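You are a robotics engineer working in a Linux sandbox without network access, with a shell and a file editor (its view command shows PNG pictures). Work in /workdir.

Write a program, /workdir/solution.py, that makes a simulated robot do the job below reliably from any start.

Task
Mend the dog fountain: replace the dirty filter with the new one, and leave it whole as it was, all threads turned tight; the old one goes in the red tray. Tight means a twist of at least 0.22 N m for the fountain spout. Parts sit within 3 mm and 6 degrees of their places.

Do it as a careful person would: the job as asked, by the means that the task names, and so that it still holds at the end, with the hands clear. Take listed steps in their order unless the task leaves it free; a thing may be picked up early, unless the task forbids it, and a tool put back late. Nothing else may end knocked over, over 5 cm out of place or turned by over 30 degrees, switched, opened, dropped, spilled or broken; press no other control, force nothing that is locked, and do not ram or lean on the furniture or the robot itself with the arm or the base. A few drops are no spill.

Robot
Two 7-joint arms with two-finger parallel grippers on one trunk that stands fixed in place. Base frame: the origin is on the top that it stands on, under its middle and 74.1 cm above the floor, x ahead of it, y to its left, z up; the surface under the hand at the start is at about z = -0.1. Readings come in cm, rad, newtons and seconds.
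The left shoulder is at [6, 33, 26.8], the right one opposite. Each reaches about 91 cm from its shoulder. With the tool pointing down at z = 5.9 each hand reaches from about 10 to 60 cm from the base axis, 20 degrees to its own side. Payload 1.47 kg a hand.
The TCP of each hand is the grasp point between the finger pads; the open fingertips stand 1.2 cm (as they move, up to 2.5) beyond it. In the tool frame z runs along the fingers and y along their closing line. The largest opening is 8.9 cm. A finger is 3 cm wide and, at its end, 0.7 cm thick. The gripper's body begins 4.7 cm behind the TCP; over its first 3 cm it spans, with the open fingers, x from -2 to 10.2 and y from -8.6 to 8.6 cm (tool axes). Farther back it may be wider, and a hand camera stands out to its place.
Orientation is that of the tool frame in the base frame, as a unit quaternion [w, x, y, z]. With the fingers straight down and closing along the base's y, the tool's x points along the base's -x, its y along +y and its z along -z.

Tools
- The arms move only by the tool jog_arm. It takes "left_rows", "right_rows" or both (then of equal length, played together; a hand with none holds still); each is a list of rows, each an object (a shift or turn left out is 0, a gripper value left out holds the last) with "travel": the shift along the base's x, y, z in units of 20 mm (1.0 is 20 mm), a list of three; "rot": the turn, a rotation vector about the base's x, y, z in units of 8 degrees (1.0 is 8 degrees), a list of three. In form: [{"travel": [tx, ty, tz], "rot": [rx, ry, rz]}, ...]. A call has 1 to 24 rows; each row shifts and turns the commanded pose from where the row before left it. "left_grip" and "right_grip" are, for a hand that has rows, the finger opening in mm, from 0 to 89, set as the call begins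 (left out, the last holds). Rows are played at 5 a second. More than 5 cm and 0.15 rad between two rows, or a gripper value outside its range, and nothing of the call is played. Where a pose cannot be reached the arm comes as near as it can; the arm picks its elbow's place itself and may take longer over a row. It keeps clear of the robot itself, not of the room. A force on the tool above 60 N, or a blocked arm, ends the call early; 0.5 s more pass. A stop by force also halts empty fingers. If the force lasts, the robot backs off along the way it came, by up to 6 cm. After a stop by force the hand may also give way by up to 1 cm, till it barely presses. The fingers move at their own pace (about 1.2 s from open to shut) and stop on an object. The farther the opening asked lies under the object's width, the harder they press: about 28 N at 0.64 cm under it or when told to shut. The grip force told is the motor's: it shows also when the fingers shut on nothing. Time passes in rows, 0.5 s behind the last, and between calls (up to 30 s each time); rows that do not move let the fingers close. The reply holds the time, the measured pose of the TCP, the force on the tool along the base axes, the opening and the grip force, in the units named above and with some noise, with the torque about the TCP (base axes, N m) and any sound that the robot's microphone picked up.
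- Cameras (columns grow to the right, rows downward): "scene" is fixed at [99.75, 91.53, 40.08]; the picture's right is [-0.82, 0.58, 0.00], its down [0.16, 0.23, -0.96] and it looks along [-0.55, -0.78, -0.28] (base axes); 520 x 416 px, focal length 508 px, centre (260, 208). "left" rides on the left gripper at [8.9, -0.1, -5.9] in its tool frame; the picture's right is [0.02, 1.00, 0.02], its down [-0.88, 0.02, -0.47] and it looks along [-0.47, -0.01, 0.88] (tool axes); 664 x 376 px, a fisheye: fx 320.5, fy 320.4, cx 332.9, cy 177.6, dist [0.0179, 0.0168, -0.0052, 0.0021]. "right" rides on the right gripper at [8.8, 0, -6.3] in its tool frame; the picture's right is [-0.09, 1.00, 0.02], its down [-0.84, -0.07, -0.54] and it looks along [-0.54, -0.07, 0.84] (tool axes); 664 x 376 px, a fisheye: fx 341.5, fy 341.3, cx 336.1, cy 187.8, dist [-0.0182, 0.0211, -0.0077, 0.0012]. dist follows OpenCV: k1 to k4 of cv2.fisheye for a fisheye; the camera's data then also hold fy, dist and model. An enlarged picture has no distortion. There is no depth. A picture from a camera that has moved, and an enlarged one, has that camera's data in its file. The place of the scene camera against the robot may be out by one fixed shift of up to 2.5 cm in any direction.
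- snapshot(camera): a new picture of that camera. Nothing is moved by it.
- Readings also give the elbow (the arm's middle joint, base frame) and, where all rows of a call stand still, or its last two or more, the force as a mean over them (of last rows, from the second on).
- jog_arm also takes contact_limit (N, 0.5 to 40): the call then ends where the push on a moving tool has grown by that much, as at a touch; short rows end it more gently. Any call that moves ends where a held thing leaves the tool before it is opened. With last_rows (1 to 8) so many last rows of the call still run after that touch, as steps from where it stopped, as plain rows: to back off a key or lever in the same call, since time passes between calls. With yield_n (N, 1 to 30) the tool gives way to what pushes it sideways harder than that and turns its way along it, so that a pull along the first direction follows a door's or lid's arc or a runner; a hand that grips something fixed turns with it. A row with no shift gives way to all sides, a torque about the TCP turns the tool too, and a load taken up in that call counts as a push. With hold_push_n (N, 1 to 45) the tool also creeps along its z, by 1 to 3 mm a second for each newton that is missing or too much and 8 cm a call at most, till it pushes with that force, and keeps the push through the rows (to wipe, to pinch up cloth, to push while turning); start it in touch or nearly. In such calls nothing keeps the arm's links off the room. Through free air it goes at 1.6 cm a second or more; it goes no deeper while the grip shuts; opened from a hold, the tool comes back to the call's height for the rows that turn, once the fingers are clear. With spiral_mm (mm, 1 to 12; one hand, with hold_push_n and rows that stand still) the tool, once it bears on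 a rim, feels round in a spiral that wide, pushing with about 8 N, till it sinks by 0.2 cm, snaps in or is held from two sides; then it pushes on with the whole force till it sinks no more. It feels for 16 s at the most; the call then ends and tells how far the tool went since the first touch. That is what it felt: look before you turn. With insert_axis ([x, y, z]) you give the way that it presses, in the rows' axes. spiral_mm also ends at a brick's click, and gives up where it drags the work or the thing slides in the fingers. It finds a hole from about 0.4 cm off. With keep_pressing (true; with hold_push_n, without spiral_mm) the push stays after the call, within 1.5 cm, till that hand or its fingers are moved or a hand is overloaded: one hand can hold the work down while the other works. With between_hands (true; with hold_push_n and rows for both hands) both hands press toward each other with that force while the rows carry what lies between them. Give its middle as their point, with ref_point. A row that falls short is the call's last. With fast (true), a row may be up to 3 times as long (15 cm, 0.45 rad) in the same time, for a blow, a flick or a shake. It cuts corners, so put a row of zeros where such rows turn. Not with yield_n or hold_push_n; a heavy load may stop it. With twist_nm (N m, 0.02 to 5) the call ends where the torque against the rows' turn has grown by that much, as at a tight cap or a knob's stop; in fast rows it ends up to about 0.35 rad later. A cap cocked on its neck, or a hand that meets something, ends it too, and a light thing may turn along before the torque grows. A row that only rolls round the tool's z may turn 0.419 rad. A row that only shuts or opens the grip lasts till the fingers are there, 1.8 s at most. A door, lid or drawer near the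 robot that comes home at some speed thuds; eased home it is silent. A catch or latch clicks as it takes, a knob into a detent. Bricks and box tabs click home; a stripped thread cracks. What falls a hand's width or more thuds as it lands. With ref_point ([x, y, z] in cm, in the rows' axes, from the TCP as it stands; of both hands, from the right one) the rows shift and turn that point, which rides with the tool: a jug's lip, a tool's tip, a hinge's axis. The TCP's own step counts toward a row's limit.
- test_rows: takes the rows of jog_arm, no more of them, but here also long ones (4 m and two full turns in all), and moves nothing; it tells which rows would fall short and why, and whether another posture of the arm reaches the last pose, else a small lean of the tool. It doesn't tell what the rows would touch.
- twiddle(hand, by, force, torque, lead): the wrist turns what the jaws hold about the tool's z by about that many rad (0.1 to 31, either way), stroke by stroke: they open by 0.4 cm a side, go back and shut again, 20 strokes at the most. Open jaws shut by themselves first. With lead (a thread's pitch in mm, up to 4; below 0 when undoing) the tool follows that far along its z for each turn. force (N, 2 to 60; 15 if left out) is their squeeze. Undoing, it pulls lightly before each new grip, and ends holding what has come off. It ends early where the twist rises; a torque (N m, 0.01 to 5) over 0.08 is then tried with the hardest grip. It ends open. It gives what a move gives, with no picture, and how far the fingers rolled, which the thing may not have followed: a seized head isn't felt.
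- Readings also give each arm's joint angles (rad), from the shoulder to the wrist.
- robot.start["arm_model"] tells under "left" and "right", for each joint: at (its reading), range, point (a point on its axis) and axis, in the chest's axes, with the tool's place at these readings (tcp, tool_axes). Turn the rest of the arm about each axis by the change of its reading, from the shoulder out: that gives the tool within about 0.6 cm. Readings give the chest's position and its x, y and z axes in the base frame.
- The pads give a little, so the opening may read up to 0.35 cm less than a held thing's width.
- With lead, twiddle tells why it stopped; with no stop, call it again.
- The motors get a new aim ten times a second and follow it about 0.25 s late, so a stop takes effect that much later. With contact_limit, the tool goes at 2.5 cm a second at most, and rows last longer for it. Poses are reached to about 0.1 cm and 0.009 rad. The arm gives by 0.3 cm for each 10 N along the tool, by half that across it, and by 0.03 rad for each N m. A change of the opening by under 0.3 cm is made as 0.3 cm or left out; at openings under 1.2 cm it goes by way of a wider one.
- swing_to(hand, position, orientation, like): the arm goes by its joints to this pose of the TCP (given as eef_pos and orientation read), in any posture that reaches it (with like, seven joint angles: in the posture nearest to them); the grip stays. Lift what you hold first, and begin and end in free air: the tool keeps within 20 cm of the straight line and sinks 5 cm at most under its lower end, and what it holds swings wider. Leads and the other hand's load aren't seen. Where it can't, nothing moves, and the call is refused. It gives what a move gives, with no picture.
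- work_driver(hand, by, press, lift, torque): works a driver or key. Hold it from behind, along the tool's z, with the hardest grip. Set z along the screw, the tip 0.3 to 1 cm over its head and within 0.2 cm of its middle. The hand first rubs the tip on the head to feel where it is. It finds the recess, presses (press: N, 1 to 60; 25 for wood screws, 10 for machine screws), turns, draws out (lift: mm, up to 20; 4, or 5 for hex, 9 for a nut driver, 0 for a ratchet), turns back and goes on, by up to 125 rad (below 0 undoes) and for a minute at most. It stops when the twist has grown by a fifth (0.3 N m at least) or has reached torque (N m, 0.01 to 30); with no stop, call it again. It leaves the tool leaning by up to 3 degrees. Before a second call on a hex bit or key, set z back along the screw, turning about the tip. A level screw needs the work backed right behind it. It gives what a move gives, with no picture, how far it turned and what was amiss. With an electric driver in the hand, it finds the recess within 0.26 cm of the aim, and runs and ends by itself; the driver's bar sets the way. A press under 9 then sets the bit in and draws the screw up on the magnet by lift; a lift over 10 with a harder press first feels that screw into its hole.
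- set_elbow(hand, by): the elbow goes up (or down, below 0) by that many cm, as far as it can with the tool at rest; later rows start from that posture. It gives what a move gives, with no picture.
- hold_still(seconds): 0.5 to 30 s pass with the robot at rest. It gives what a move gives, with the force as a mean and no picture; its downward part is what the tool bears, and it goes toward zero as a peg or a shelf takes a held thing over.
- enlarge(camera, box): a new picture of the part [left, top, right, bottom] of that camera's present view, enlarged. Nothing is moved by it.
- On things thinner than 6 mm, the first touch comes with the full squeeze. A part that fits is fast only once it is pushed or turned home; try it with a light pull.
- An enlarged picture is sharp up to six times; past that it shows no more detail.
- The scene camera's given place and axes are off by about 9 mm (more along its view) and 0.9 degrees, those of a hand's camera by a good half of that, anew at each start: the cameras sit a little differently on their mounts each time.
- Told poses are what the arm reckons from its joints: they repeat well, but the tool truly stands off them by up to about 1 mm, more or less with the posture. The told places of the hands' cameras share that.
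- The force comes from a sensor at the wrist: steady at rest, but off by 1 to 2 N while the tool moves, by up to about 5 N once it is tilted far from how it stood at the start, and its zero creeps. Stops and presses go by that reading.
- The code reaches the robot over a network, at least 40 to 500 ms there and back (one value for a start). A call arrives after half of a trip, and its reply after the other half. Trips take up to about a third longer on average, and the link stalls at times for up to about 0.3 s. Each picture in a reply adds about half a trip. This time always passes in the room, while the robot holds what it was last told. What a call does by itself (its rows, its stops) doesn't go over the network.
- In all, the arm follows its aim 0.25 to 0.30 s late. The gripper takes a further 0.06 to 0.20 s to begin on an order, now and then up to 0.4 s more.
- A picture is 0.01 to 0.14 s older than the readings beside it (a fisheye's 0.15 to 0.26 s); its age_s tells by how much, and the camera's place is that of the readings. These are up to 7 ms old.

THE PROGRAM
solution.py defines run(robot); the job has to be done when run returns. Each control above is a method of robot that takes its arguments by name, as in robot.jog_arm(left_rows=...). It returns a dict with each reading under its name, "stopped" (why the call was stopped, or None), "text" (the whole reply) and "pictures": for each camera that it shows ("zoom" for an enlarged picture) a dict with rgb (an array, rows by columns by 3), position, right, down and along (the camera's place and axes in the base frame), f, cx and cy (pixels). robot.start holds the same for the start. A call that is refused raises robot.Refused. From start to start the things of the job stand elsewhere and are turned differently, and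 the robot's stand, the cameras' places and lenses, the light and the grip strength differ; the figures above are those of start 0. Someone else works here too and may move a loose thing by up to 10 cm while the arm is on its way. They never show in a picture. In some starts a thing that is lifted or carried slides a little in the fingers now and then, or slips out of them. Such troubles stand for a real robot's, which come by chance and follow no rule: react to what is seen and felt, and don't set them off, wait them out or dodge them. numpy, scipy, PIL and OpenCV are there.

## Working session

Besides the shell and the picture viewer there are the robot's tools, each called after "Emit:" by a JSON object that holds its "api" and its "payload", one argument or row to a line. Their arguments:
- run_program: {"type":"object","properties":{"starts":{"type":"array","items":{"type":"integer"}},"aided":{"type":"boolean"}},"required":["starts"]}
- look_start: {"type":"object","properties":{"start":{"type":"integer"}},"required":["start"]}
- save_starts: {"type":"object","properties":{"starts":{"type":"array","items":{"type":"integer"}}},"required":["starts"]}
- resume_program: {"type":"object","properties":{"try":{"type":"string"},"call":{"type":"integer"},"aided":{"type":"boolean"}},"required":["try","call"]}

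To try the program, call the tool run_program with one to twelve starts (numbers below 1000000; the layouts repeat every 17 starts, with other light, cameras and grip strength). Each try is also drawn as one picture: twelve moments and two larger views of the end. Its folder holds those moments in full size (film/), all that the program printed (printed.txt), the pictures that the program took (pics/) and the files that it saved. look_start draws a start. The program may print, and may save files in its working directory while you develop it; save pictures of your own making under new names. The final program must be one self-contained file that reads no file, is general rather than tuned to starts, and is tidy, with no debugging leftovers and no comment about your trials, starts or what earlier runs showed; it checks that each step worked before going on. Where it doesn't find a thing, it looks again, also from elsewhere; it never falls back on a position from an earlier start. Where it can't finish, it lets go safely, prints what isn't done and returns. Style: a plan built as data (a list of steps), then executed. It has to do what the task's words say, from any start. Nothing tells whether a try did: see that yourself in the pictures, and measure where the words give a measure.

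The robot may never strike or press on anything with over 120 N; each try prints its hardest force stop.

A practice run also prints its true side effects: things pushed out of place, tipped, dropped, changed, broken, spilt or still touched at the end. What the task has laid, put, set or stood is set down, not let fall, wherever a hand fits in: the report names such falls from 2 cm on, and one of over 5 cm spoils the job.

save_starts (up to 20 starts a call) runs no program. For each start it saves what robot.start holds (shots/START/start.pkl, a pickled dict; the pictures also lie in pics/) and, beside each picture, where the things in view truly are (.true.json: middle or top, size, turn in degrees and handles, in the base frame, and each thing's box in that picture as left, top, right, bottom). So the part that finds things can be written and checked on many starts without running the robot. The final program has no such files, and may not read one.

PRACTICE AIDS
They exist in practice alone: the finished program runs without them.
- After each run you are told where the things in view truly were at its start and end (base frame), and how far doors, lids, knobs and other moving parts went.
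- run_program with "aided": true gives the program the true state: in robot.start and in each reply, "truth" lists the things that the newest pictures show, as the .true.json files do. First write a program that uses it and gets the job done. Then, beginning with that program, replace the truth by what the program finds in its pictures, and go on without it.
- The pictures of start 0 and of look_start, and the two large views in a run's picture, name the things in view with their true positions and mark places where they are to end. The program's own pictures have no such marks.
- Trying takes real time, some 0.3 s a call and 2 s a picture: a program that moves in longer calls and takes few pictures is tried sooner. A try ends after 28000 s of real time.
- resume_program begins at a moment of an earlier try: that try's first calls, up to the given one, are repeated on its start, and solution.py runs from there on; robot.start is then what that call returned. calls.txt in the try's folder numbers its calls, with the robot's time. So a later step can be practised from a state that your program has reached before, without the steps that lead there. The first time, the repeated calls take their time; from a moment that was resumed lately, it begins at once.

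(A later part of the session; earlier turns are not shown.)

```bash
cd /workdir && ls && cat build.sh && wc -l src/* && cat src/a_base.py
```

```text
__pycache__
build.sh
exp
pics
runs
shots
solution.py
src
src_old
src_v027
start0
tools
#!/bin/sh
cd /workdir
if [ "$1" = final ]; then cat src/a_base.py src/b_arm.py src/c_job.py > solution.py; else cat src/a_base.py src/b_arm.py src/c_job.py src/z_dev.py $2 > solution.py; fi
python3 -m py_compile solution.py
  414 src/a_base.py
  124 src/b_arm.py
  742 src/c_job.py
   75 src/z_dev.py
 1355 total
"""Replace the filter of the dog fountain.

The left hand looks and handles the parts; the right hand steadies the bowl.
Lengths are in cm, angles in rad, forces in N and twists in N m, all in the base frame.
"""
from dataclasses import dataclass, replace
from itertools import chain, product
from operator import itemgetter
from typing import Callable

import cv2
import numpy as np
from scipy import ndimage
from scipy.optimize import least_squares
from scipy.spatial.transform import Rotation

UP = np.array([0.0, 0.0, 1.0])
ZERO = np.zeros(3)
DEG = np.pi / 180
SHOULDER = {"left": np.array([6.0, 33.0, 26.8]), "right": np.array([6.0, -33.0, 26.8])}
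HAND_LENGTH, WRIST_OFFSET = 24.7, 7.6  # from the TCP to the wrist, along and across the tool's z
WRIST_RANGE = (14.5, 64.3)  # from the shoulder
TILTS, ROLLS = np.arange(-25, 46) * DEG, np.arange(-165, 166, 5) * DEG  # at which the left tool works on the table
LIGHT, BLUE = (0.5, 0.5, 0.0), (-1.0, 0.0, 1.0)  # weights of red, green and blue


def yellow(red, green, blue):
    return np.minimum(red, green) - blue - np.abs(red - green)


def white(red, green, blue):
    return np.minimum(np.minimum(red, green), blue)


def teal(red, green, blue):
    return np.minimum(green, 1.3 * blue) - red - np.maximum(blue - green, 0)


def tan(red, green, blue):
    return np.clip(4 * (green - blue), 0, np.minimum(red, green))


@dataclass(frozen=True, eq=False)
class Part:
    """A round part that is stacked on the fountain's stem."""
    name: str
    tint: Callable     # how strongly a colour speaks for it
    rings: np.ndarray  # radius and depth of its round edges, from the hole in its top outward and down
    radius: float      # where the fingers take it
    span: float        # largest radius
    height: float
    seat: float        # height of its top over the table in the whole fountain
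    push: float        # most force with which it is brought down the stem
    above: float       # how far over its top the TCP stands when it is gripped
    topple: int        # greatest lean in degrees in which it is sought; a filter is the same either way up

    def scaled(self, scale):
        sizes = ("rings", "radius", "span", "height", "seat")
        return replace(self, **{key: getattr(self, key) * scale for key in sizes})


# The fountain's proportions; its actual scale is measured.
SPOUT_RINGS = np.array([(0.3, 0), (1.4, 0.32), (1.6, 0.84), (1.59, 2.9), (0.55, 2.9)])
HUB_RINGS = np.array([(0.575, 0), (1.4, 0), (1.4, 2.28)])
CAGE_RINGS = np.array([(0.575, 0), (2.88, 0.05), (2.9, 4.12), (2.6, 4.2)])
FILTER_RINGS = np.array([(0.575, 0), (2.42, 0.05), (2.44, 3.55), (0.575, 3.6)])
PARTS = {part.name: part for part in (
    Part("spout", yellow, SPOUT_RINGS, 1.6, 1.6, 2.9, 13.7, 7, 0.2, 180),
    Part("dish", white, HUB_RINGS, 1.4, 6.8, 2.6, 10.8, 4, 0.55, 30),
    Part("cage", teal, CAGE_RINGS, 2.9, 2.9, 4.2, 8.2, 4, 0.5, 180),
    Part("dirty filter", tan, FILTER_RINGS, 2.45, 2.45, 3.6, 7.6, 30, 0.1, 90),
    Part("new filter", white, FILTER_RINGS, 2.45, 2.45, 3.6, 7.6, 30, 0.2, 90),
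)}
RIM_RADIUS, RIM_WIDTH, RIM_HEIGHT = 10.44, 0.45, 6.15
PUMP_RADIUS, PUMP_HEIGHT = 3.6, 4.0
STEM_HEIGHT = 12.8
PITCH = 0.2
TRAY_FLOOR = 0.4
SLACK = 2.4  # how far from its expected place a part is sought in an enlarged view
FINE_STEP, MAP_STEP = 0.1, 0.4  # of the grids on which parts are sought and the table is mapped


class Failed(Exception):
    """A step did not have the effect that it should."""


# ---------------------------------------------------------------- geometry

def heading(angle):
    """Level unit vector(s) at the given angle(s) from the base's x."""
    return np.stack([np.cos(angle), np.sin(angle), np.zeros_like(angle)], axis=-1)


def bearing(point, side="left"):
    """Direction(s) in which point(s) lie from a shoulder."""
    away = point - SHOULDER[side]
    return np.arctan2(away[..., 1], away[..., 0])


def unit(vectors):
    return vectors / (np.linalg.norm(vectors, axis=-1, keepdims=True) + 1e-12)


def at_height(point, z):
    return np.array([point[0], point[1], z])


def level_distance(a, b):
    return np.linalg.norm((a - b)[..., :2], axis=-1)


def tool(yaw, tilt=0.0, roll=0.0):
    """Tool axes: fingers down and camera toward yaw, the tips swung that way by tilt, then rolled."""
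    return Rotation.from_euler("ZYZ", [yaw, -tilt, roll]).as_matrix() @ np.diag([1.0, -1.0, -1.0])


def overreach(pos, rot):
    """By how much a pose is too far out for the left arm, or too near (below 0)."""
    back = pos - HAND_LENGTH * rot[:, 2] - SHOULDER["left"]
    wrist = back - WRIST_OFFSET * unit(back - (back @ rot[:, 2]) * rot[:, 2])
    span = np.hypot(*wrist[:2])
    return span - np.clip(span, *np.sqrt(np.maximum(np.square(WRIST_RANGE) - wrist[2] ** 2, 0)))


def within_reach(pos, rot):
    return pos - overreach(pos, rot) * heading(bearing(pos))


def reaching(point, tilt, lead):
    """The pose of the left tool, tilted outward, whose spot lead beyond the TCP lies right under a point."""
    yaw = bearing(point)
    return point - lead * max(np.sin(tilt), 0) * heading(yaw), tool(yaw, tilt)


def best_tilt(point, lead, wanted=0.0):
    """The tilt nearest to the wanted one at which a point is reached."""
    for tilt in sorted([wanted, *TILTS], key=lambda tilt: abs(tilt - wanted)):
        if overreach(*reaching(point, tilt, lead)) == 0:
            return tilt
    raise Failed("the place is out of reach")


def fingertip(width):
    """How far the fingertips stand beyond the TCP at an opening."""
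    return np.sqrt(5.5 ** 2 - (width / 2 - 0.9) ** 2) - 3.0


def level_grid(centre, half, step):
    """Points of a level square round centre; the first index runs along x."""
    ticks = np.arange(-round(half / step), round(half / step) + 1) * step
    x, y = np.meshgrid(ticks, ticks, indexing="ij")
    return centre + np.stack([x, y, np.zeros_like(x)], axis=-1)


def best_point(grid, score):
    return grid.reshape(-1, 3)[score.argmax()]


def intersect(sightings):
    """The point nearest to all lines (eye, point), and by how much the worst misses it."""
    eyes = [eye for eye, _ in sightings]
    ways = [unit(point - eye) for eye, point in sightings]
    across = [np.eye(3) - np.outer(way, way) for way in ways]
    best = np.linalg.lstsq(sum(across), sum(a @ eye for a, eye in zip(across, eyes)), rcond=None)[0]
    return best, max(np.linalg.norm(a @ (best - eye)) for a, eye in zip(across, eyes))


# ------------------------------------------------------------------ vision

class View:
    """A picture, with its camera's place and axes corrected by a shift and a turn."""

    def __init__(self, picture, correction):
        self.picture = picture
        told = np.array([picture[key] for key in ("right", "down", "along")]).T
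        self.eye = np.array(picture["position"]) + told @ correction[:3]
        self.axes = told @ Rotation.from_rotvec(correction[3:]).as_matrix()

    def project(self, points):
        lens = self.picture
        x, y, z = np.moveaxis((points - self.eye) @ self.axes, -1, 0)
        if lens.get("model") == "fisheye":
            off_axis = np.hypot(x, y) + 1e-9
            angle = np.arctan2(off_axis, z)
            gain = angle * np.polyval([*lens["dist"][::-1], 1.0], np.minimum(angle, 1.4) ** 2) / off_axis
            fy = lens["fy"]
        else:
            gain, fy = 1 / np.maximum(z, 1e-3), lens["f"]
        return np.stack([lens["cx"] + lens["f"] * gain * x, lens["cy"] + fy * gain * y], axis=-1)

    def colours(self, points):
        """The colours in which a 2-D array of points appears; NaN outside the picture."""
        pixels = (self.project(points) - 0.5).astype(np.float32)
        return cv2.remap(self.picture["rgb"].astype(np.float32), pixels, None, cv2.INTER_LINEAR,
                         borderValue=(np.nan,) * 3)

    def slide(self, point, z):
        """The point at height z that appears where the given one does."""
        return self.eye + (point - self.eye) * (z - self.eye[2]) / (point[2] - self.eye[2])


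@dataclass
class Rim:
    centre: np.ndarray
    radius: float
    support: float  # share of its round on which an edge lies


def fit_rim(view, centre, radius, slack, give):
    """The bowl's rim within slack of a guess; give is the share by which the radius may be off."""
    ways = heading(np.linspace(0, 2 * np.pi, 360, endpoint=False))
    spokes = ways.reshape(-1, 5, 3).mean(axis=1)
    basis = np.c_[spokes[:, :2], np.ones(len(spokes))]
    step = np.linalg.norm(centre - view.eye) / view.picture["f"] / 2

    def edges(band, step):
        offsets = np.arange(-round(band / step), round(band / step) + 1) * step
        total = 0.0
        for edge in (radius, radius * (1 - RIM_WIDTH / RIM_RADIUS)):
            rings = view.colours(centre + ways[:, None] * (edge + offsets)[:, None])
            rings = rings.reshape(len(spokes), 5, -1, 3).mean(axis=1)
            slope = np.nan_to_num(ndimage.gaussian_filter1d(rings, 1.5, axis=1, order=1, mode="nearest"))
            total += np.sqrt(np.linalg.norm(slope, axis=2))
        return offsets, total

    while slack > 2 * step:
        coarse = max(step, slack / 10)
        offsets, strength = edges(2.5 * slack, coarse)
        ticks = np.linspace(-slack, slack, 15)
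        trials = np.stack(np.meshgrid(ticks, ticks, ticks * min(1, give * radius / slack)), -1).reshape(-1, 3)
        index = np.clip(np.rint((trials @ basis.T - offsets[0]) / coarse).astype(int), 0, len(offsets) - 1)
        best = trials[strength[np.arange(len(spokes)), index].sum(axis=1).argmax()]
        centre, radius, slack = centre + at_height(best, 0), radius + best[2], slack / 4

    offsets, strength = edges(7 * step, step)
    weight = (strength / (strength.max(axis=1, keepdims=True) + 1e-9)) ** 12
    seen = strength.max(axis=1) > max(0.4 * np.percentile(strength.max(axis=1), 75), 0.7)
    if seen.sum() < 12:
        return Rim(centre, radius, 0.0)
    found = weight[seen] @ offsets / weight[seen].sum(axis=1)
    limits = np.array([np.inf, np.inf, give * radius])
    fit = least_squares(lambda x: basis[seen] @ x - found, ZERO, bounds=(-limits, limits), loss="cauchy", f_scale=step)
    return Rim(centre + at_height(fit.x, 0), radius + fit.x[2], np.sum(np.abs(fit.fun) < 2 * step) / len(spokes))


@dataclass
class Pose:
    """Where a part's top is and which way it faces."""
    part: Part
    top: np.ndarray
    axis: np.ndarray

    @property
    def middle(self):
        return self.top - self.axis * self.part.height / 2


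def outline(view, pose):
    """Points on those edges of a part that a view shows, and the ways across these edges in the picture."""
    part, top, axis = pose.part, pose.top, pose.axis
    side = unit(np.cross(axis, view.eye - top))
    front = np.cross(side, axis)
    spokes = heading(np.linspace(0, 2 * np.pi, 40, endpoint=False))[:, :2] @ [side, front]
    radius, depth = part.rings.T[..., None, None]
    rings = top + radius * spokes - depth * axis
    normals = np.diff(depth, axis=0) * spokes + np.diff(radius, axis=0) * axis
    facing = np.pad(np.sum(normals * (view.eye - rings[1:]), axis=-1) > 0, ((1, 1), (0, 0)))
    shown = facing[1:] | facing[:-1]
    points, ways = rings[shown], np.broadcast_to(np.cross(axis, spokes), rings.shape)[shown]

    off_axis = front @ (view.eye - top)
    if off_axis > 2 * part.radius:  # the two flanks of its wall show as well
        first = np.diff(part.rings[:, 1]).argmax()
        wall = np.linspace(*part.rings[first:first + 2], int(16 * front @ unit(view.eye - top)))
        for spoke in heading(np.arccos(part.radius / off_axis) * np.array([-1, 1]))[:, :2] @ [front, side]:
            points, ways = np.r_[points, top + wall @ [spoke, -axis]], np.r_[ways, np.tile(axis, (len(wall), 1))]

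    pixels = view.project(points)
    inside = np.all((pixels > 0) & (pixels < view.picture["rgb"].shape[1::-1]), axis=-1)
    return points[inside], unit(view.project(points + 0.01 * ways) - pixels)[inside] @ [[0, 1], [-1, 0]]


class Edges:
    """The edges of a view, after a blur of so many pixels."""

    def __init__(self, view, blur):
        image = cv2.GaussianBlur(np.sqrt(view.picture["rgb"].astype(np.float32) + 10), (0, 0), blur)
        x, y = (cv2.Sobel(image, -1, *order, scale=blur / 8) for order in ((1, 0), (0, 1)))
        self.tensor = np.stack([(x * x - y * y).sum(axis=2), 2 * (x * y).sum(axis=2)], axis=-1)

    def strength(self, pixels, across):
        """How strongly the colour changes at a 2-D array of pixels, if it does so in about the given ways."""
        tensor = cv2.remap(self.tensor, (pixels - 0.5).astype(np.float32), None, cv2.INTER_LINEAR)
        x, y = across.T
        aligned = tensor[..., 0] * (x * x - y * y) + tensor[..., 1] * 2 * x * y
        return np.sqrt(np.maximum(3 * aligned - 2 * np.linalg.norm(tensor, axis=-1), 0))


def snap_to_edges(view, edges, pose):
    """Refine a part's pose; return the share of its outline that then lies on edges, and the pose."""
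    pixel = np.linalg.norm(pose.top - view.eye) / view.picture["f"]
    stiffness = 0.1 / (1.02 - (unit(pose.top - view.eye) @ pose.axis) ** 2)  # seen end-on, a lean hardly shows

    def misses(change):
        moved = pose.top + change[:3] + Rotation.from_rotvec(change[3:]).apply(points - pose.top)
        return np.r_[np.sum((view.project(moved) - found) * across, axis=1) * pixel * seen, stiffness * change[3:]]

    for band in (0.3, 0.2, 0.12, 0.07):
        points, across = outline(view, pose)
        if len(points) < 40:
            return 0.0, pose
        pixels, offsets = view.project(points), np.linspace(-band, band, 31) / pixel
        strength = edges.strength(pixels + offsets[:, None, None] * across, across) * np.hanning(41)[5:-5, None]
        found, seen = pixels + offsets[strength.argmax(axis=0), None] * across, strength.max(axis=0) > 0.1
        fit = least_squares(misses, np.zeros(6), loss="cauchy", f_scale=band / 3)
        pose = Pose(pose.part, pose.top + fit.x[:3], Rotation.from_rotvec(fit.x[3:]).apply(pose.axis))
    return np.mean(seen & (np.abs(fit.fun[:-3]) < 0.04)), pose


def fit_part(view, guesses):
    """The pose, near one of the guesses, in which an enlarged view shows a part; or None."""
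    step, sight = 0.15, guesses[0].middle - view.eye
    ticks = np.arange(-SLACK, SLACK + step / 2, step)
    shifts = np.stack(np.meshgrid(ticks, ticks, np.linspace(-0.18, 0.18, 7)), -1).reshape(-1, 3)
    shifts = shifts @ [*view.axes.T[:2], sight]
    edges = Edges(view, 0.6 * step * view.picture["f"] / np.linalg.norm(sight))
    trials = []
    for pose in guesses:
        points, across = outline(view, pose)
        if len(points) >= 40:
            score = np.tanh(edges.strength(view.project(points + shifts[:, None]), across) / 0.4).mean(axis=1)
            trials.append((score.max(), replace(pose, top=pose.top + shifts[score.argmax()])))
    edges = Edges(view, 1.5)
    fits = [snap_to_edges(view, edges, pose) for _, pose in sorted(trials, key=itemgetter(0))[-6:]]
    return max([(0.55, None), *fits], key=itemgetter(0))[1]


def attitudes(part, middle):
    """The poses in which a loose part may have come to rest round a point."""
    axes = [np.cos(lean) * UP + np.sin(lean) * heading(yaw)
            for lean in np.arange(0, part.topple + 1, 30) * DEG
            for yaw in np.linspace(0, 2 * np.pi, 1 + int(30 * np.sin(lean) ** 2), endpoint=False)]
    return [Pose(part, middle + axis * part.height / 2, axis) for axis in axes]


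def ring_mean(image, inner, outer):
    """Mean of an image over a ring round each pixel; NaN where most of the ring is unseen."""
    size = int(np.ceil(outer))
    distance = np.hypot(*np.mgrid[-size:size + 1, -size:size + 1])
    kernel = ((distance >= inner) & (distance <= outer)).astype(np.float32)
    kernel /= kernel.sum()
    total, seen = (cv2.filter2D(layer.astype(np.float32), -1, kernel, borderType=cv2.BORDER_CONSTANT)
                   for layer in (np.nan_to_num(image), np.isfinite(image)))
    return np.where(seen > 0.6, total / np.maximum(seen, 0.6), np.nan)


def hole_contrast(view, part, grid):
    """By what share each point is darker than an even face round it, for a hole of the part's size."""
    light, hole = view.colours(grid) @ LIGHT, part.rings[0, 0]
    zone = (1.4 * hole / FINE_STEP, 0.8 * part.radius / FINE_STEP)
    face = ring_mean(light, *zone)
    mottle = np.sqrt(np.maximum(ring_mean(light ** 2, *zone) - face ** 2, 0))
    return np.nan_to_num((face - mottle - ring_mean(light, 0, 0.7 * hole / FINE_STEP)) / (face + 20))


def find_spots(view, part, near, spread=np.inf):
    """Places level with a point that have a part's colour, size and hole, best first; beyond spread they count less."""
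    grid = level_grid(near, 45, FINE_STEP)
    tint = part.tint(*np.moveaxis(view.colours(grid), -1, 0))
    edge = part.span + 0.2 * part.height
    body = ring_mean(tint, 0, 0.9 * part.span / FINE_STEP) - ring_mean(tint, edge / FINE_STEP, (edge + 1) / FINE_STEP)
    score = np.nan_to_num(body) * (1 + np.clip(10 * hole_contrast(view, part, grid + part.height / 2 * UP), 0, 2))
    score /= 1 + (level_distance(grid, near) / spread) ** 2
    peaks = (score == ndimage.maximum_filter(score, 41)) & (score > 30)
    return grid[peaks][np.argsort(-score[peaks])[:4]]


def shades(view, grid):
    """Redness, yellowness and brightness of points, as logarithms: a colour cast only shifts them."""
    red, green, blue = np.moveaxis(np.log(cv2.GaussianBlur(view.colours(grid), (3, 3), 0) + 8), -1, 0)
    return np.stack([red - green, (red + green) / 2 - blue, (red + green) / 2], axis=-1)


def bare_ground(views, grid, foot, inner, outer):
    """Which points of the grid join the ground in a ring round foot and, in some view, have its colour."""
    ring = (level_distance(grid, foot) > inner) & (level_distance(grid, foot) < outer)
    bare = np.zeros(ring.shape, bool)
    for view in views:
        shade = shades(view, grid)
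        sample = shade[ring & np.isfinite(shade[..., 0])]
        if len(sample) > 50:
            warm = sample[:, 0] + sample[:, 1]
            ground = np.median(sample[warm >= np.percentile(warm, 30)], axis=0)
            bare |= np.linalg.norm((shade - ground) / (0.13, 0.22, 0.7), axis=-1) < 1
    labels = ndimage.label(ndimage.median_filter(bare, 5))[0]
    return labels == np.bincount(labels[ring], minlength=2)[1:].argmax() + 1


def find_tray(view, z):
    """The middle of the best red square of a tray's size at height z, or None."""
    step = 0.2
    grid = level_grid(view.slide(view.eye + view.axes[:, 2], z), 40, step)
    redness = np.nan_to_num(shades(view, grid)[..., 0])
    strongest = cv2.blur(redness, (25, 25)).max()
    best, middle = 0.6, None
    for share in (0.6, 0.75):
        mask = ndimage.binary_opening(redness > max(share * strongest, 0.45), iterations=2)
        for outline in cv2.findContours(mask.astype(np.uint8), cv2.RETR_EXTERNAL, cv2.CHAIN_APPROX_SIMPLE)[0]:
            (column, row), sides, _ = cv2.minAreaRect(outline)
            short, long = np.sort(sides) * step
            squareness = cv2.contourArea(cv2.convexHull(outline)) * step ** 2 / max(long, 1) ** 2
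            if short > 8 and long < 20 and squareness > best:
                best, middle = squareness, grid[0, 0] + step * np.array([row, column, 0])
    return middle
```

```bash
cd /workdir && cat src/b_arm.py
```

```text
# -------------------------------------------------------------------- arms

class Arm:
    """One arm: its newest readings, its moves and its camera."""

    def __init__(self, robot, side):
        self.robot, self.side = robot, side
        self.load_width = None
        self.read(robot.start)
        self.correction = np.zeros(6)
        self.lens = robot.start["pictures"][side]
        self.lens_pose = (self.pos, self.rot)

    def read(self, reply):
        """Take in a reply's readings and return why the call was stopped, if it was."""
        own = {key.partition("_")[2]: value for key, value in reply.items() if key.startswith(self.side + "_")}
        self.pos = np.array(own["eef_pos"], float)
        self.rot = Rotation.from_quat(np.roll(own["orientation"], -1)).as_matrix()
        self.force = np.array(own.get("mean force", own["wrist_force"]))
        self.width, self.joints = own["width"], own["joint angles"]
        if self.load_width and self.width < self.load_width - 0.8:
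            self.load_width = None
            raise Failed("the part slipped out of the fingers")
        if "out of reach" in reply.get("text", ""):
            raise Failed(f"the {self.side} hand can't get to its place")
        return reply.get("stopped")

    def jog(self, shift=ZERO, turn=ZERO, step=3.0, arc=0.14, rest=0, opening=None, **options):
        """Shift and turn the tool by rows of at most step and arc, then stand still for rest rows."""
        count = int(np.ceil(max(np.linalg.norm(shift) / step, np.linalg.norm(turn) / arc, 1)))
        row = {"travel": (shift / count / 2).tolist(), "rot": (turn / count / (8 * DEG)).tolist()}
        rows = [row] * count + [{}] * rest
        if opening is not None:
            options[self.side + "_grip"] = float(np.clip(10 * opening, 0, 89))
        for first in range(0, len(rows), 24):
            stopped = self.read(self.robot.jog_arm(**{self.side + "_rows": rows[first:first + 24]}, **options))
            if stopped:
                return stopped
        return None

    def head_for(self, pos, rot=None, **options):
        turn = ZERO if rot is None else Rotation.from_matrix(rot @ self.rot.T).as_rotvec()
        roll = self.joints[6] + turn[2] - bearing(pos, self.side) + bearing(self.pos, self.side)
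        if rot is not None and abs(self.joints[6]) > 1 and abs(roll) > 3:
            self.jog(turn=-self.joints[6] * UP)  # the short way round would run into the wrist's stop
            turn = Rotation.from_matrix(rot @ self.rot.T).as_rotvec()
        return self.jog(pos - self.pos, turn, **options)

    def move(self, pos, rot=None, exact=False, **options):
        """Go straight to a pose, and fail if it isn't reached."""
        stopped = self.head_for(pos, rot, rest=0 if exact else 2, **options)
        if not stopped and np.linalg.norm(pos - self.pos) > 0.5:  # rows go on from the last aim, which a press offsets
            stopped = self.head_for(pos, rot, rest=2, **options)
        if np.linalg.norm(pos - self.pos) > (0.5 if exact else 1.5):
            raise Failed(f"the {self.side} hand did not get to its place ({stopped or 'out of reach'})")
        if exact:
            self.head_for(pos, rot, rest=2)

    def touch(self, shift, force, step=0.4):
        """Shift the tool gently till it meets that force; tell whether it did."""
        return bool(self.jog(shift, step=step, contact_limit=force))

    def push_down(self, z, force, step=0.4):
        """Lower the tool to a height, easing it past snags with that force; tell whether it got there."""
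        while self.pos[2] > z + 0.1 and self.touch((z - self.pos[2]) * UP, force, step):
            snag = self.pos[2]
            self.jog(rest=2, hold_push_n=force, insert_axis=[0, 0, -1])
            if snag - self.pos[2] < 0.2:
                return False
        return True

    def land(self, z, force):
        """Lower the tool till it bears, slowly near the height where it should; return how much higher it is."""
        if self.push_down(z + 0.6, force):
            for push in sorted({min(force, 8), force}):
                if self.pos[2] > z + 0.25:
                    self.push_down(z - 1.6, push, step=0.12)
        return self.pos[2] - z

    def swing(self, pos, rot, roll=0.0):
        """Go to a pose by the joints, into the posture with the elbow up."""
        like = [-bearing(pos, self.side), 0, 0, 1.8, 0, 1.2, roll]
        if self.side == "right":
            like[0] *= -1
        self.read(self.robot.swing_to(hand=self.side, position=pos.tolist(), like=[float(q) for q in like],
                                      orientation=np.roll(Rotation.from_matrix(rot).as_quat(), 1).tolist()))

    def open(self, width):
        self.load_width = None
        self.jog(opening=width)

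    def close_on(self, width, tolerance=0.45):
        """Grip with full force, and fail unless the fingers stop at about that width."""
        self.jog(opening=0, rest=1)
        if abs(self.width + 0.15 - width) > tolerance:
            raise Failed(f"the {self.side} fingers stopped at {self.width} cm, not at {width:.1f}")
        self.load_width = self.width

    def camera(self, pos=None, rot=None):
        """The camera's geometry at a pose of the tool, by default the present one."""
        pos, rot = (self.pos, self.rot) if pos is None else (pos, rot)
        turn = rot @ self.lens_pose[1].T
        moved = {key: turn @ self.lens[key] for key in ("right", "down", "along")}
        moved["position"] = pos + turn @ (self.lens["position"] - self.lens_pose[0])
        return View({**self.lens, **moved}, self.correction)

    def look(self):
        return View(self.robot.snapshot(camera=self.side)["pictures"][self.side], self.correction)

    def zoom(self, point, radius):
        """An enlarged view of what lies within radius of a point."""
        camera = self.camera()
        half = max(radius * self.lens["f"] / np.linalg.norm(point - camera.eye), 40)
        size = np.array(self.lens["rgb"].shape[1::-1])
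        half = min(half, size[1] / 2)
        middle = np.clip(camera.project(point), half, size - half)
        box = [int(edge) for edge in (*(middle - half), *(middle + half))]
        return View(self.robot.enlarge(camera=self.side, box=box)["pictures"]["zoom"], self.correction)

    def sight(self, *guesses):
        """The pose in which the camera sees a part, near one of the guesses; or None."""
        return fit_part(self.zoom(guesses[0].middle, guesses[0].part.radius + SLACK), guesses)
```

```bash
cd /workdir && sed -n 1,420p src/c_job.py
```

```text
# --------------------------------------------------------------------- job

# Poses from which the table is searched: distance and bearing from the left shoulder, height, tilt.
LOOKOUTS = [(42, -0.25, 38, 0.2), (68, -0.25, 34, 0.55), (32, -0.8, 36, 0.0), (52, 0.1, 38, 0.3)]
# Poses round the spout that gauge the camera: outward, leftward, upward, yaw and tilt in degrees.
GAUGE_POSES = [(-5, 0, 16, 0, 20), (0, 0, 7, -60, 0), (0, 0, 8, 30, 0), (0, 0, 6, 120, 0),
               (0, 0, 2.2, 0, 0), (-3, 0, 4.5, 0, 40), (-3, 6, 13, 0, 5)]
STANDBY = np.array([32.0, -17.0, 43.0])  # of the right hand
STROKE = 120 * DEG
FLAT = 68 * DEG  # tilt of the hand that turns a fallen part over, and its yaw off the arm's line
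GAP = 0.8  # between an open finger and the part
LEAD = 1.9  # how far beyond the TCP a tilted hand takes a part
THREAD = 0.7  # how far over its seat the spout stands when it is just undone


def rim_tool(yaw):
    """Axes of the right tool when its fingers straddle the bowl's rim."""
    return tool(yaw, 15 * DEG, -90 * DEG)


class Grip(Pose):
    """The pose of the part in the left hand, in tool axes."""

    @property
    def tilt(self):
        """The tool's tilt at which the part stands upright."""
        return np.arctan2(self.axis[0], -self.axis[2])

    @property
    def upright(self):
        return -self.axis[2] > np.cos(55 * DEG)


class Job:
    """What is known about the work, and the steps that change it."""

    def __init__(self, robot):
        self.left, self.right = Arm(robot, "left"), Arm(robot, "right")
        self.parts, self.scale = PARTS, 1.0
        self.foot = ZERO                # the fountain's axis, on the table
        self.pile = None                # height of the uppermost part's top over the table
        self.on_stem = {"dirty filter", "cage", "dish", "spout"}
        self.paired = False             # whether the cage clings to the dish
        self.grid = self.bare = None    # a map of the table, and where it is bare
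        self.red_tray = None
        self.places = {}                # where the middle of each loose part was last known to be
        self.berths = {}                # free places on the table, set aside for parts
        self.pushes_back = []           # sweeps that bring a drawn tray back to its place
        self.at_work = None             # the part last handled
        self.grip = None
        self.balked = ZERO              # the fingers' closing line, if they last failed to get round a loose part
        self.steadied = False           # whether the right hand is at the bowl

    # ---- moving about

    def on_axis(self, height):
        return self.foot + height * UP

    def overhead(self, point):
        """A point, raised if need be till the hand and its load would clear the fountain."""
        clear = 26 if self.grip and self.grip.part.name == "dish" else 22
        return at_height(point, max(point[2], self.foot[2] + clear * self.scale))

    def travel(self, pos, rot, **options):
        """Bring the left tool to a pose by a way that leads over the fountain."""
        arm = self.left
        if level_distance(pos, arm.pos) > 3:
            start, end = self.overhead(arm.pos), self.overhead(pos)
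            way = [(start, arm.rot), (end, rot)]
            if abs(bearing(end) - bearing(start)) > 30 * DEG:
                span = level_distance(np.array([start, end]), SHOULDER["left"]).mean()
                bend = SHOULDER["left"] + span * heading((bearing(start) + bearing(end)) / 2)
                way.insert(1, (at_height(bend, max(start[2], end[2])), rot))
            for point, axes in way:
                if min(np.linalg.norm(point - arm.pos), np.linalg.norm(point - pos)) > 0.5:
                    arm.move(within_reach(point, axes), axes)
        arm.move(pos, rot, **options)

    def look_at(self, point, distance, rot=None, high=0.0):
        """A view of a point from that far off, in which it lies the angle high above the middle."""
        arm = self.left
        for tilt in np.arange(0, 70, 5) * DEG:
            axes = tool(bearing(point), tilt) if rot is None else rot
            camera = arm.camera(ZERO, axes)
            pos = point - distance * camera.axes @ (0, -np.sin(high), np.cos(high)) - camera.eye
            if overreach(pos, axes) == 0:
                break
        self.travel(within_reach(self.overhead(pos), axes), axes)
        if abs(arm.joints[2]) > 0.4 or arm.joints[5] < 0:  # the elbow has wandered or the wrist has flipped
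            arm.swing(arm.pos, arm.rot, arm.joints[6])
        return arm.look()

    def lookouts(self, first=None):
        """Views of a place, if one is given, and then of the whole work area, taken one by one."""
        if first is not None:
            yield self.look_at(first, 38)
            yield self.look_at(first, 40, tool(bearing(first) - 50 * DEG, 35 * DEG))
        for span, angle, height, tilt in LOOKOUTS:
            self.travel(at_height(SHOULDER["left"] + span * heading(angle), height), tool(angle, tilt))
            yield self.left.look()

    def raise_hands(self):
        span, angle, height, tilt = LOOKOUTS[0]
        self.right.move(at_height(self.right.pos, STANDBY[2]))
        self.right.swing(STANDBY, rim_tool(bearing(STANDBY, "right")), 90 * DEG)
        self.left.move(within_reach(at_height(self.left.pos, height), self.left.rot))
        self.left.swing(at_height(SHOULDER["left"] + span * heading(angle), height), tool(angle, tilt))

    # ---- finding things

    def find_fountain(self):
        """Find the yellow spout that has the bowl's rim round it, and measure both."""
        spout = PARTS["spout"]
        for view in self.lookouts():
            for middle in find_spots(view, spout, at_height(view.eye, spout.seat - spout.height / 2)):
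                if fit_rim(view, at_height(middle, RIM_HEIGHT), RIM_RADIUS, 1.6, 0.14).support > 0.45:
                    return self.measure_bowl(*self.gauge_camera(at_height(middle, spout.seat)))
        raise Failed("the fountain is nowhere to be seen")

    def gauge_camera(self, top):
        """Sight the spout from all round to learn the camera's true mount; return its top and wide views."""
        arm, outward = self.left, bearing(top)
        sightings, wide = [], []
        for out, aside, up, yaw, tilt in GAUGE_POSES:
            pos = top + out * heading(outward) + aside * heading(outward + 90 * DEG) + up * UP
            arm.move(pos, tool(outward + yaw * DEG, tilt * DEG))
            view = arm.zoom(top, 4)
            pose = fit_part(view, [Pose(PARTS["spout"], top, UP)])
            if pose is None:
                raise Failed("the spout is no longer where it was seen")
            sightings.append((view, pose.top))
            if len(sightings) > 1:
                top, miss = intersect([(view.eye, point) for view, point in sightings])
                if miss > 2:
                    raise Failed("the spout has moved")
            if up > 7:
                wide.append(arm.look())

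        def misses(unknown):
            gaps = []
            for told, point in sightings:
                true, ray = View(told.picture, unknown[:6]), (point - told.eye) @ told.axes
                gaps.append(np.cross((unknown[6:] - true.eye) @ true.axes, unit(ray)))
            return np.r_[np.ravel(gaps), 0.05 * unknown[:3], 2.5 * unknown[3:6]]

        fit = least_squares(misses, np.r_[arm.correction, top])
        if np.abs(fit.fun[:-6]).max() > 0.12:
            raise Failed("the sightings of the spout disagree")
        arm.correction = fit.x[:6]
        return fit.x[6:], [View(view.picture, arm.correction) for view in wide]

    def measure_bowl(self, top, views):
        """Take the fountain's size and the table's height from views of the rim round the spout."""
        guess = top - (PARTS["spout"].seat - RIM_HEIGHT) * UP
        rims = [(view.eye, fit_rim(view, guess, RIM_RADIUS, 1.2, 0.1)) for view in views]
        centre, miss = intersect([(eye, rim.centre) for eye, rim in rims] + [(top, guess)])
        if miss > 0.2:
            raise Failed("the sightings of the bowl disagree")
        radii = [rim.radius * (eye[2] - centre[2]) / (eye[2] - guess[2]) for eye, rim in rims]
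        self.scale = np.median(radii) / RIM_RADIUS
        self.parts = {name: part.scaled(self.scale) for name, part in PARTS.items()}
        self.foot = centre - RIM_HEIGHT * self.scale * UP
        self.pile = top[2] - self.foot[2]

    def sight_bowl(self, view):
        """Update the fountain's place from a view of its rim; tell whether the rim was seen."""
        known, radius = self.on_axis(RIM_HEIGHT * self.scale), RIM_RADIUS * self.scale
        step = 0.3
        grid = level_grid(known, 30, step)
        blue = view.colours(grid) @ BLUE
        contrast = np.nan_to_num(ring_mean(blue, (radius - 2) / step, radius / step)
                                 - ring_mean(blue, radius / step, (radius + 2) / step))
        for guess in (known, best_point(grid, contrast)):
            rim = fit_rim(view, guess, radius, 1.0, 0.0005)
            if rim.support > 0.3:
                self.foot = at_height(rim.centre, self.foot[2])
                return True
        return False

    def stem_tool(self):
        """Axes of the left tool over the stem; a tilted hand comes from the side, to keep its wrist bent."""
        tilt = self.grip.tilt if self.grip else 0.0
        return tool(bearing(self.foot) - 2 * max(tilt, 0), tilt)

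    def find_bowl(self):
        """Look at the bowl from above till it is seen where it was expected."""
        for distance in (29, 29, 40, 29, 45, 29):
            expected = self.foot
            rim = self.on_axis(RIM_HEIGHT * self.scale)
            view = self.look_at(rim, distance * self.scale, self.stem_tool(), 8 * DEG)
            if self.sight_bowl(view) and level_distance(self.foot, expected) < 1:
                return
        raise Failed("the bowl's rim can't be made out")

    def find_red_tray(self):
        """Look at the red tray, past what the hand holds, till it is seen where it was expected."""
        for _ in range(4):
            expected, way = self.red_tray, self.foot - self.red_tray
            view = self.look_at(expected, 40, tool(np.arctan2(way[1], way[0]), -20 * DEG), 15 * DEG)
            self.red_tray = self.search_red_tray(chain([view], self.lookouts()))
            if level_distance(self.red_tray, expected) < 2:
                return
        raise Failed("the red tray can't be made out")

    def search_red_tray(self, views):
        for view in views:
            middle = find_tray(view, self.foot[2] + 2.5)
            if middle is not None:
                return middle
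        raise Failed("the red tray is nowhere to be seen")

    def find_part(self, part):
        """The pose of a loose part, looked for where it was last and then all over the table."""
        known = self.places.get(part.name, self.on_axis(RIM_HEIGHT))
        others = [place for name, place in self.places.items() if name != part.name]
        for view in self.lookouts(known):
            for near in find_spots(view, part, known, spread=25):
                pose = self.left.sight(*attitudes(part, near))
                if pose is None or not 0 < pose.middle[2] - self.foot[2] < 16:
                    continue
                if any(np.linalg.norm(pose.middle - place) < 2 for place in others):
                    continue
                if np.linalg.norm(pose.middle - known) < SLACK or self.is_solid(pose):
                    self.places[part.name] = pose.middle
                    return pose
        raise Failed(f"the {part.name} is nowhere to be seen")

    def is_solid(self, pose):
        """Whether a part keeps its place when seen from farther left, as a printed picture of it would not."""
        arm = self.left
        way = unit(pose.middle - arm.camera().eye)
        arm.move(within_reach(arm.pos + 10 * heading(bearing(arm.pos) + 90 * DEG), arm.rot))
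        again = arm.sight(pose)
        return again is not None and np.linalg.norm(np.cross(again.middle - pose.middle, way)) < 0.7

    # ---- room on the table

    def survey(self):
        """Map the bare table, find the red tray and the new filter, and set places aside for parts."""
        views = list(self.lookouts())
        radius, new = RIM_RADIUS * self.scale, self.parts["new filter"]
        self.grid = level_grid(self.foot, 50, MAP_STEP)
        self.bare = bare_ground(views[:3], self.grid, self.foot, radius + 3, radius + 10)
        self.red_tray = self.search_red_tray(views)
        for middle in find_spots(views[1], new, at_height(views[1].eye, self.foot[2] + new.height / 2))[:1]:
            self.places[new.name] = middle
        for name in ("dish", "spout", "cage"):
            self.choose_berth(self.parts[name])

    def room(self, part):
        """For each point of the table's map, how far off the nearest edge or thing but that part is."""
        room = ndimage.distance_transform_edt(np.pad(self.bare, 1))[1:-1, 1:-1] * MAP_STEP
        room = np.minimum(room, level_distance(self.grid, self.foot) - RIM_RADIUS * self.scale)
        for name, place in {**self.berths, **self.places}.items():
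            if name != part.name:
                room = np.minimum(room, level_distance(self.grid, place) - self.parts[name].span)
        return room

    def on_map(self, layer, points):
        """What a layer of the table's map holds under the points."""
        cells = np.moveaxis(points - self.grid[0, 0], -1, 0)[:2] / MAP_STEP
        return ndimage.map_coordinates(layer, cells, order=0)

    def clearance(self, part, points):
        """How far points are from the fountain and from all loose parts but that one."""
        rim = RIM_RADIUS * self.scale
        posts = [(self.on_axis(STEM_HEIGHT * self.scale), 2.0),
                 (self.on_axis(PUMP_HEIGHT * self.scale), PUMP_RADIUS * self.scale)]
        for other in self.parts.values():
            if other.name in self.on_stem:
                posts.append((self.on_axis(other.seat), other.span))
            elif other.name in self.places and other is not part:
                posts.append((self.places[other.name] + other.height / 2 * UP, other.span))
        gaps = [np.maximum(level_distance(points, top) - radius, points[..., 2] - top[2]) for top, radius in posts]
        wall = np.maximum(np.abs(level_distance(points, self.foot) - rim + 0.5) - 0.5,
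                          points[..., 2] - self.foot[2] - RIM_HEIGHT * self.scale)
        return np.min([wall, *gaps], axis=0)

    def choose_berth(self, part):
        """Set a roomy place aside for a part, near the fountain and out of the right hand's way."""
        span, way = level_distance(self.grid, SHOULDER["left"]), level_distance(self.grid, self.foot)
        pinch = self.foot - RIM_RADIUS * self.scale * heading(bearing(self.foot, "right"))
        room = np.minimum(self.room(part), level_distance(self.grid, pinch) - 4)
        unfit = (span < 22.5) | (span > 66) | (way > 36)
        score = np.minimum(room, max(part.span + 4, 9)) - 0.05 * way - 100 * unfit
        self.berths[part.name] = best_point(self.grid, score)

    def choose_lane(self, part):
        """A free place for a part, with room to its left for the hand to lie nearly flat."""
        span, back = level_distance(self.grid, SHOULDER["left"]), -heading(bearing(self.grid) - FLAT)
        lane = np.min([self.clearance(part, self.grid + far * back - 10 * UP) for far in (8, 16, 24)], axis=0)
        score = np.minimum(self.room(part), 7) + np.minimum(lane, 9) - 0.05 * level_distance(self.grid, self.foot)
        return best_point(self.grid, score - 100 * ((span < 30) | (span > 68)))

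    def hand_at(self, part, point, tilt, costs=np.abs(ROLLS)):
        """The pose of the left tool at a part; a nearly upright hand is rolled and shifted to where it has most room."""
        if not -10 * DEG < tilt < 3 * DEG or (self.grip and abs(self.grip.tilt) > 3 * DEG):
            return reaching(point, tilt, LEAD)
        room, half = self.room(part), part.radius + GAP
        corners = np.array([(9, 0, 0), (3, 7, 0), (3, -7, 0), (0, half + 0.7, 0), (0, -half - 0.7, 0)])
        hand = np.array([*product((-1.5, 0, 1.5), (-half - 0.7, -half, half, half + 0.7), [fingertip(2 * half)]),
                         *product(range(-2, 11, 2), range(-8, 9, 2), [-4.7])])
        choices = []
        for (roll, cost), shift in product(zip(ROLLS, costs), (0, 0.5, -0.5, 1, -1)):
            rot = tool(bearing(point), tilt, roll)
            pos = point + shift * rot[:, 0]
            spare = np.minimum(self.on_map(room, point + corners @ rot.T), (4, 0, 0, 2, 2)).sum()
            spare += 30 * min(self.clearance(part, pos + hand @ rot.T).min(), 0.4)
            choices.append((spare - cost - 3 * abs(shift) - 15 * (rot[:, 1] @ self.balked) ** 2, pos, rot))
        return max(choices, key=itemgetter(0))[1:]

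    # ---- the right hand

    def steady_bowl(self):
        """Pinch the bowl's rim with the right hand, so that the fountain can't turn or lift."""
        arm = self.right

        def approach(back, **options):
            yaw = bearing(self.foot, "right")
            wall = self.on_axis(RIM_HEIGHT * self.scale) - (RIM_RADIUS - 0.3) * self.scale * heading(yaw)
            arm.move(wall - back * rim_tool(yaw)[:, 2], rim_tool(yaw), **options)

        self.find_bowl()
        self.steadied = True
        approach(30, opening=2.5)
        approach(12)
        self.find_bowl()
        approach(5)
        approach(0.6, step=0.5, contact_limit=5)
        arm.close_on(0.9, 0.5)
        self.find_bowl()

    def free_bowl(self):
        arm = self.right
        if self.steadied:
            arm.open(2.5)
            arm.move(arm.pos - (STANDBY[2] - 5 - arm.pos[2]) * arm.rot[:, 2])
            arm.swing(STANDBY, rim_tool(bearing(STANDBY, "right")), 90 * DEG)
            self.steadied = False

    # ---- taking parts

    def take(self, part):
        """Get a part upright into the left hand from wherever it is."""
        for _ in range(7):
            if self.grip and self.grip.part is part and self.grip.upright:
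                return
            self.put_down()
            self.at_work = part
            if part.name in self.on_stem:
                self.grip = Grip(part, self.unscrew(part) if part.name == "spout" else self.lift_off(part), -UP)
                self.on_stem.remove(part.name)
                self.free_bowl()
                continue
            pose = self.find_part(part)
            lack = overreach(*reaching(pose.top, TILTS[-1], LEAD - 0.3))
            in_bowl = level_distance(pose.middle, self.foot) < RIM_RADIUS * self.scale
            if in_bowl and "dish" in self.on_stem and pose.middle[2] < self.foot[2] + self.parts["cage"].seat:
                self.lay_aside("dish")
            elif lack > 0 and part.name == "new filter":
                self.draw_tray(pose.top, lack + 1.3)
            else:
                self.pick_up(pose)
        raise Failed(f"the {part.name} can't be taken upright")

    def reach_round(self, part, height, rot):
        """Bring the open fingers down round a part on the stem, as far as the stem's tip lets them."""
        arm = self.left
        self.travel(self.on_axis(max(height, STEM_HEIGHT * self.scale) + 3.5), rot, opening=2 * part.radius + 1.4)
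        arm.head_for(self.on_axis(height + part.above), rot, step=0.5, contact_limit=4)
        if arm.pos[2] > self.foot[2] + height + 1.4:
            raise Failed(f"the fingers don't get round the {part.name}")
        arm.move(at_height(self.foot, arm.pos[2] + 0.1), rot)

    def unscrew(self, spout):
        """Undo the spout till a light pull lifts it; return its top in tool axes."""
        arm = self.left
        self.steady_bowl()
        start = tool(bearing(self.foot, "right") - STROKE / 2)
        self.reach_round(spout, self.pile, start)
        rise = PITCH * STROKE / (2 * np.pi)
        for _ in range(24):
            unloaded = arm.force[2]
            arm.close_on(2 * spout.radius)
            arm.jog(rise * UP, STROKE * UP, arc=0.21)
            self.pile = min(self.pile + rise, spout.seat + THREAD)
            arm.jog(0.25 * UP, rest=2)
            if unloaded - arm.force[2] < 2.5 and not arm.touch(3.5 * UP, 6):
                return spout.above * UP
            arm.open(2 * spout.radius + 1.2)
            arm.move(self.on_axis(self.pile + spout.above), start, arc=0.3)
        raise Failed("the spout does not come off its thread")

    def lift_off(self, part):
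        """Draw a part up off the stem, with the bowl held if it sits tight; return its top in tool axes."""
        arm, cage = self.left, self.parts["cage"]
        way = STEM_HEIGHT * self.scale + 1 - (cage.seat - cage.height)
        snug = part.name == "dirty filter"
        if not snug:
            self.find_bowl()
            self.reach_round(part, part.seat, tool(bearing(self.foot)))
            start = arm.pos
            arm.close_on(2 * part.radius)
            if not arm.touch(way * UP, 6, step=0.5):
                return (self.on_axis(part.seat) - start) @ arm.rot
            arm.land(start[2], part.push)
            self.let_go()
        self.steady_bowl()
        self.reach_round(part, part.seat, tool(bearing(self.foot, "right")))
        start = arm.pos
        above = start[2] - self.foot[2] - part.seat
        arm.close_on(2 * part.radius)
        stuck = arm.touch(above * UP, 30, step=0.2)
        if not snug:
            self.free_bowl()
        elif above > 0.5:  # the stem's tip allowed only a shallow grip: take a deeper one
            arm.open(2 * part.radius + 1)
            arm.move(start)
```

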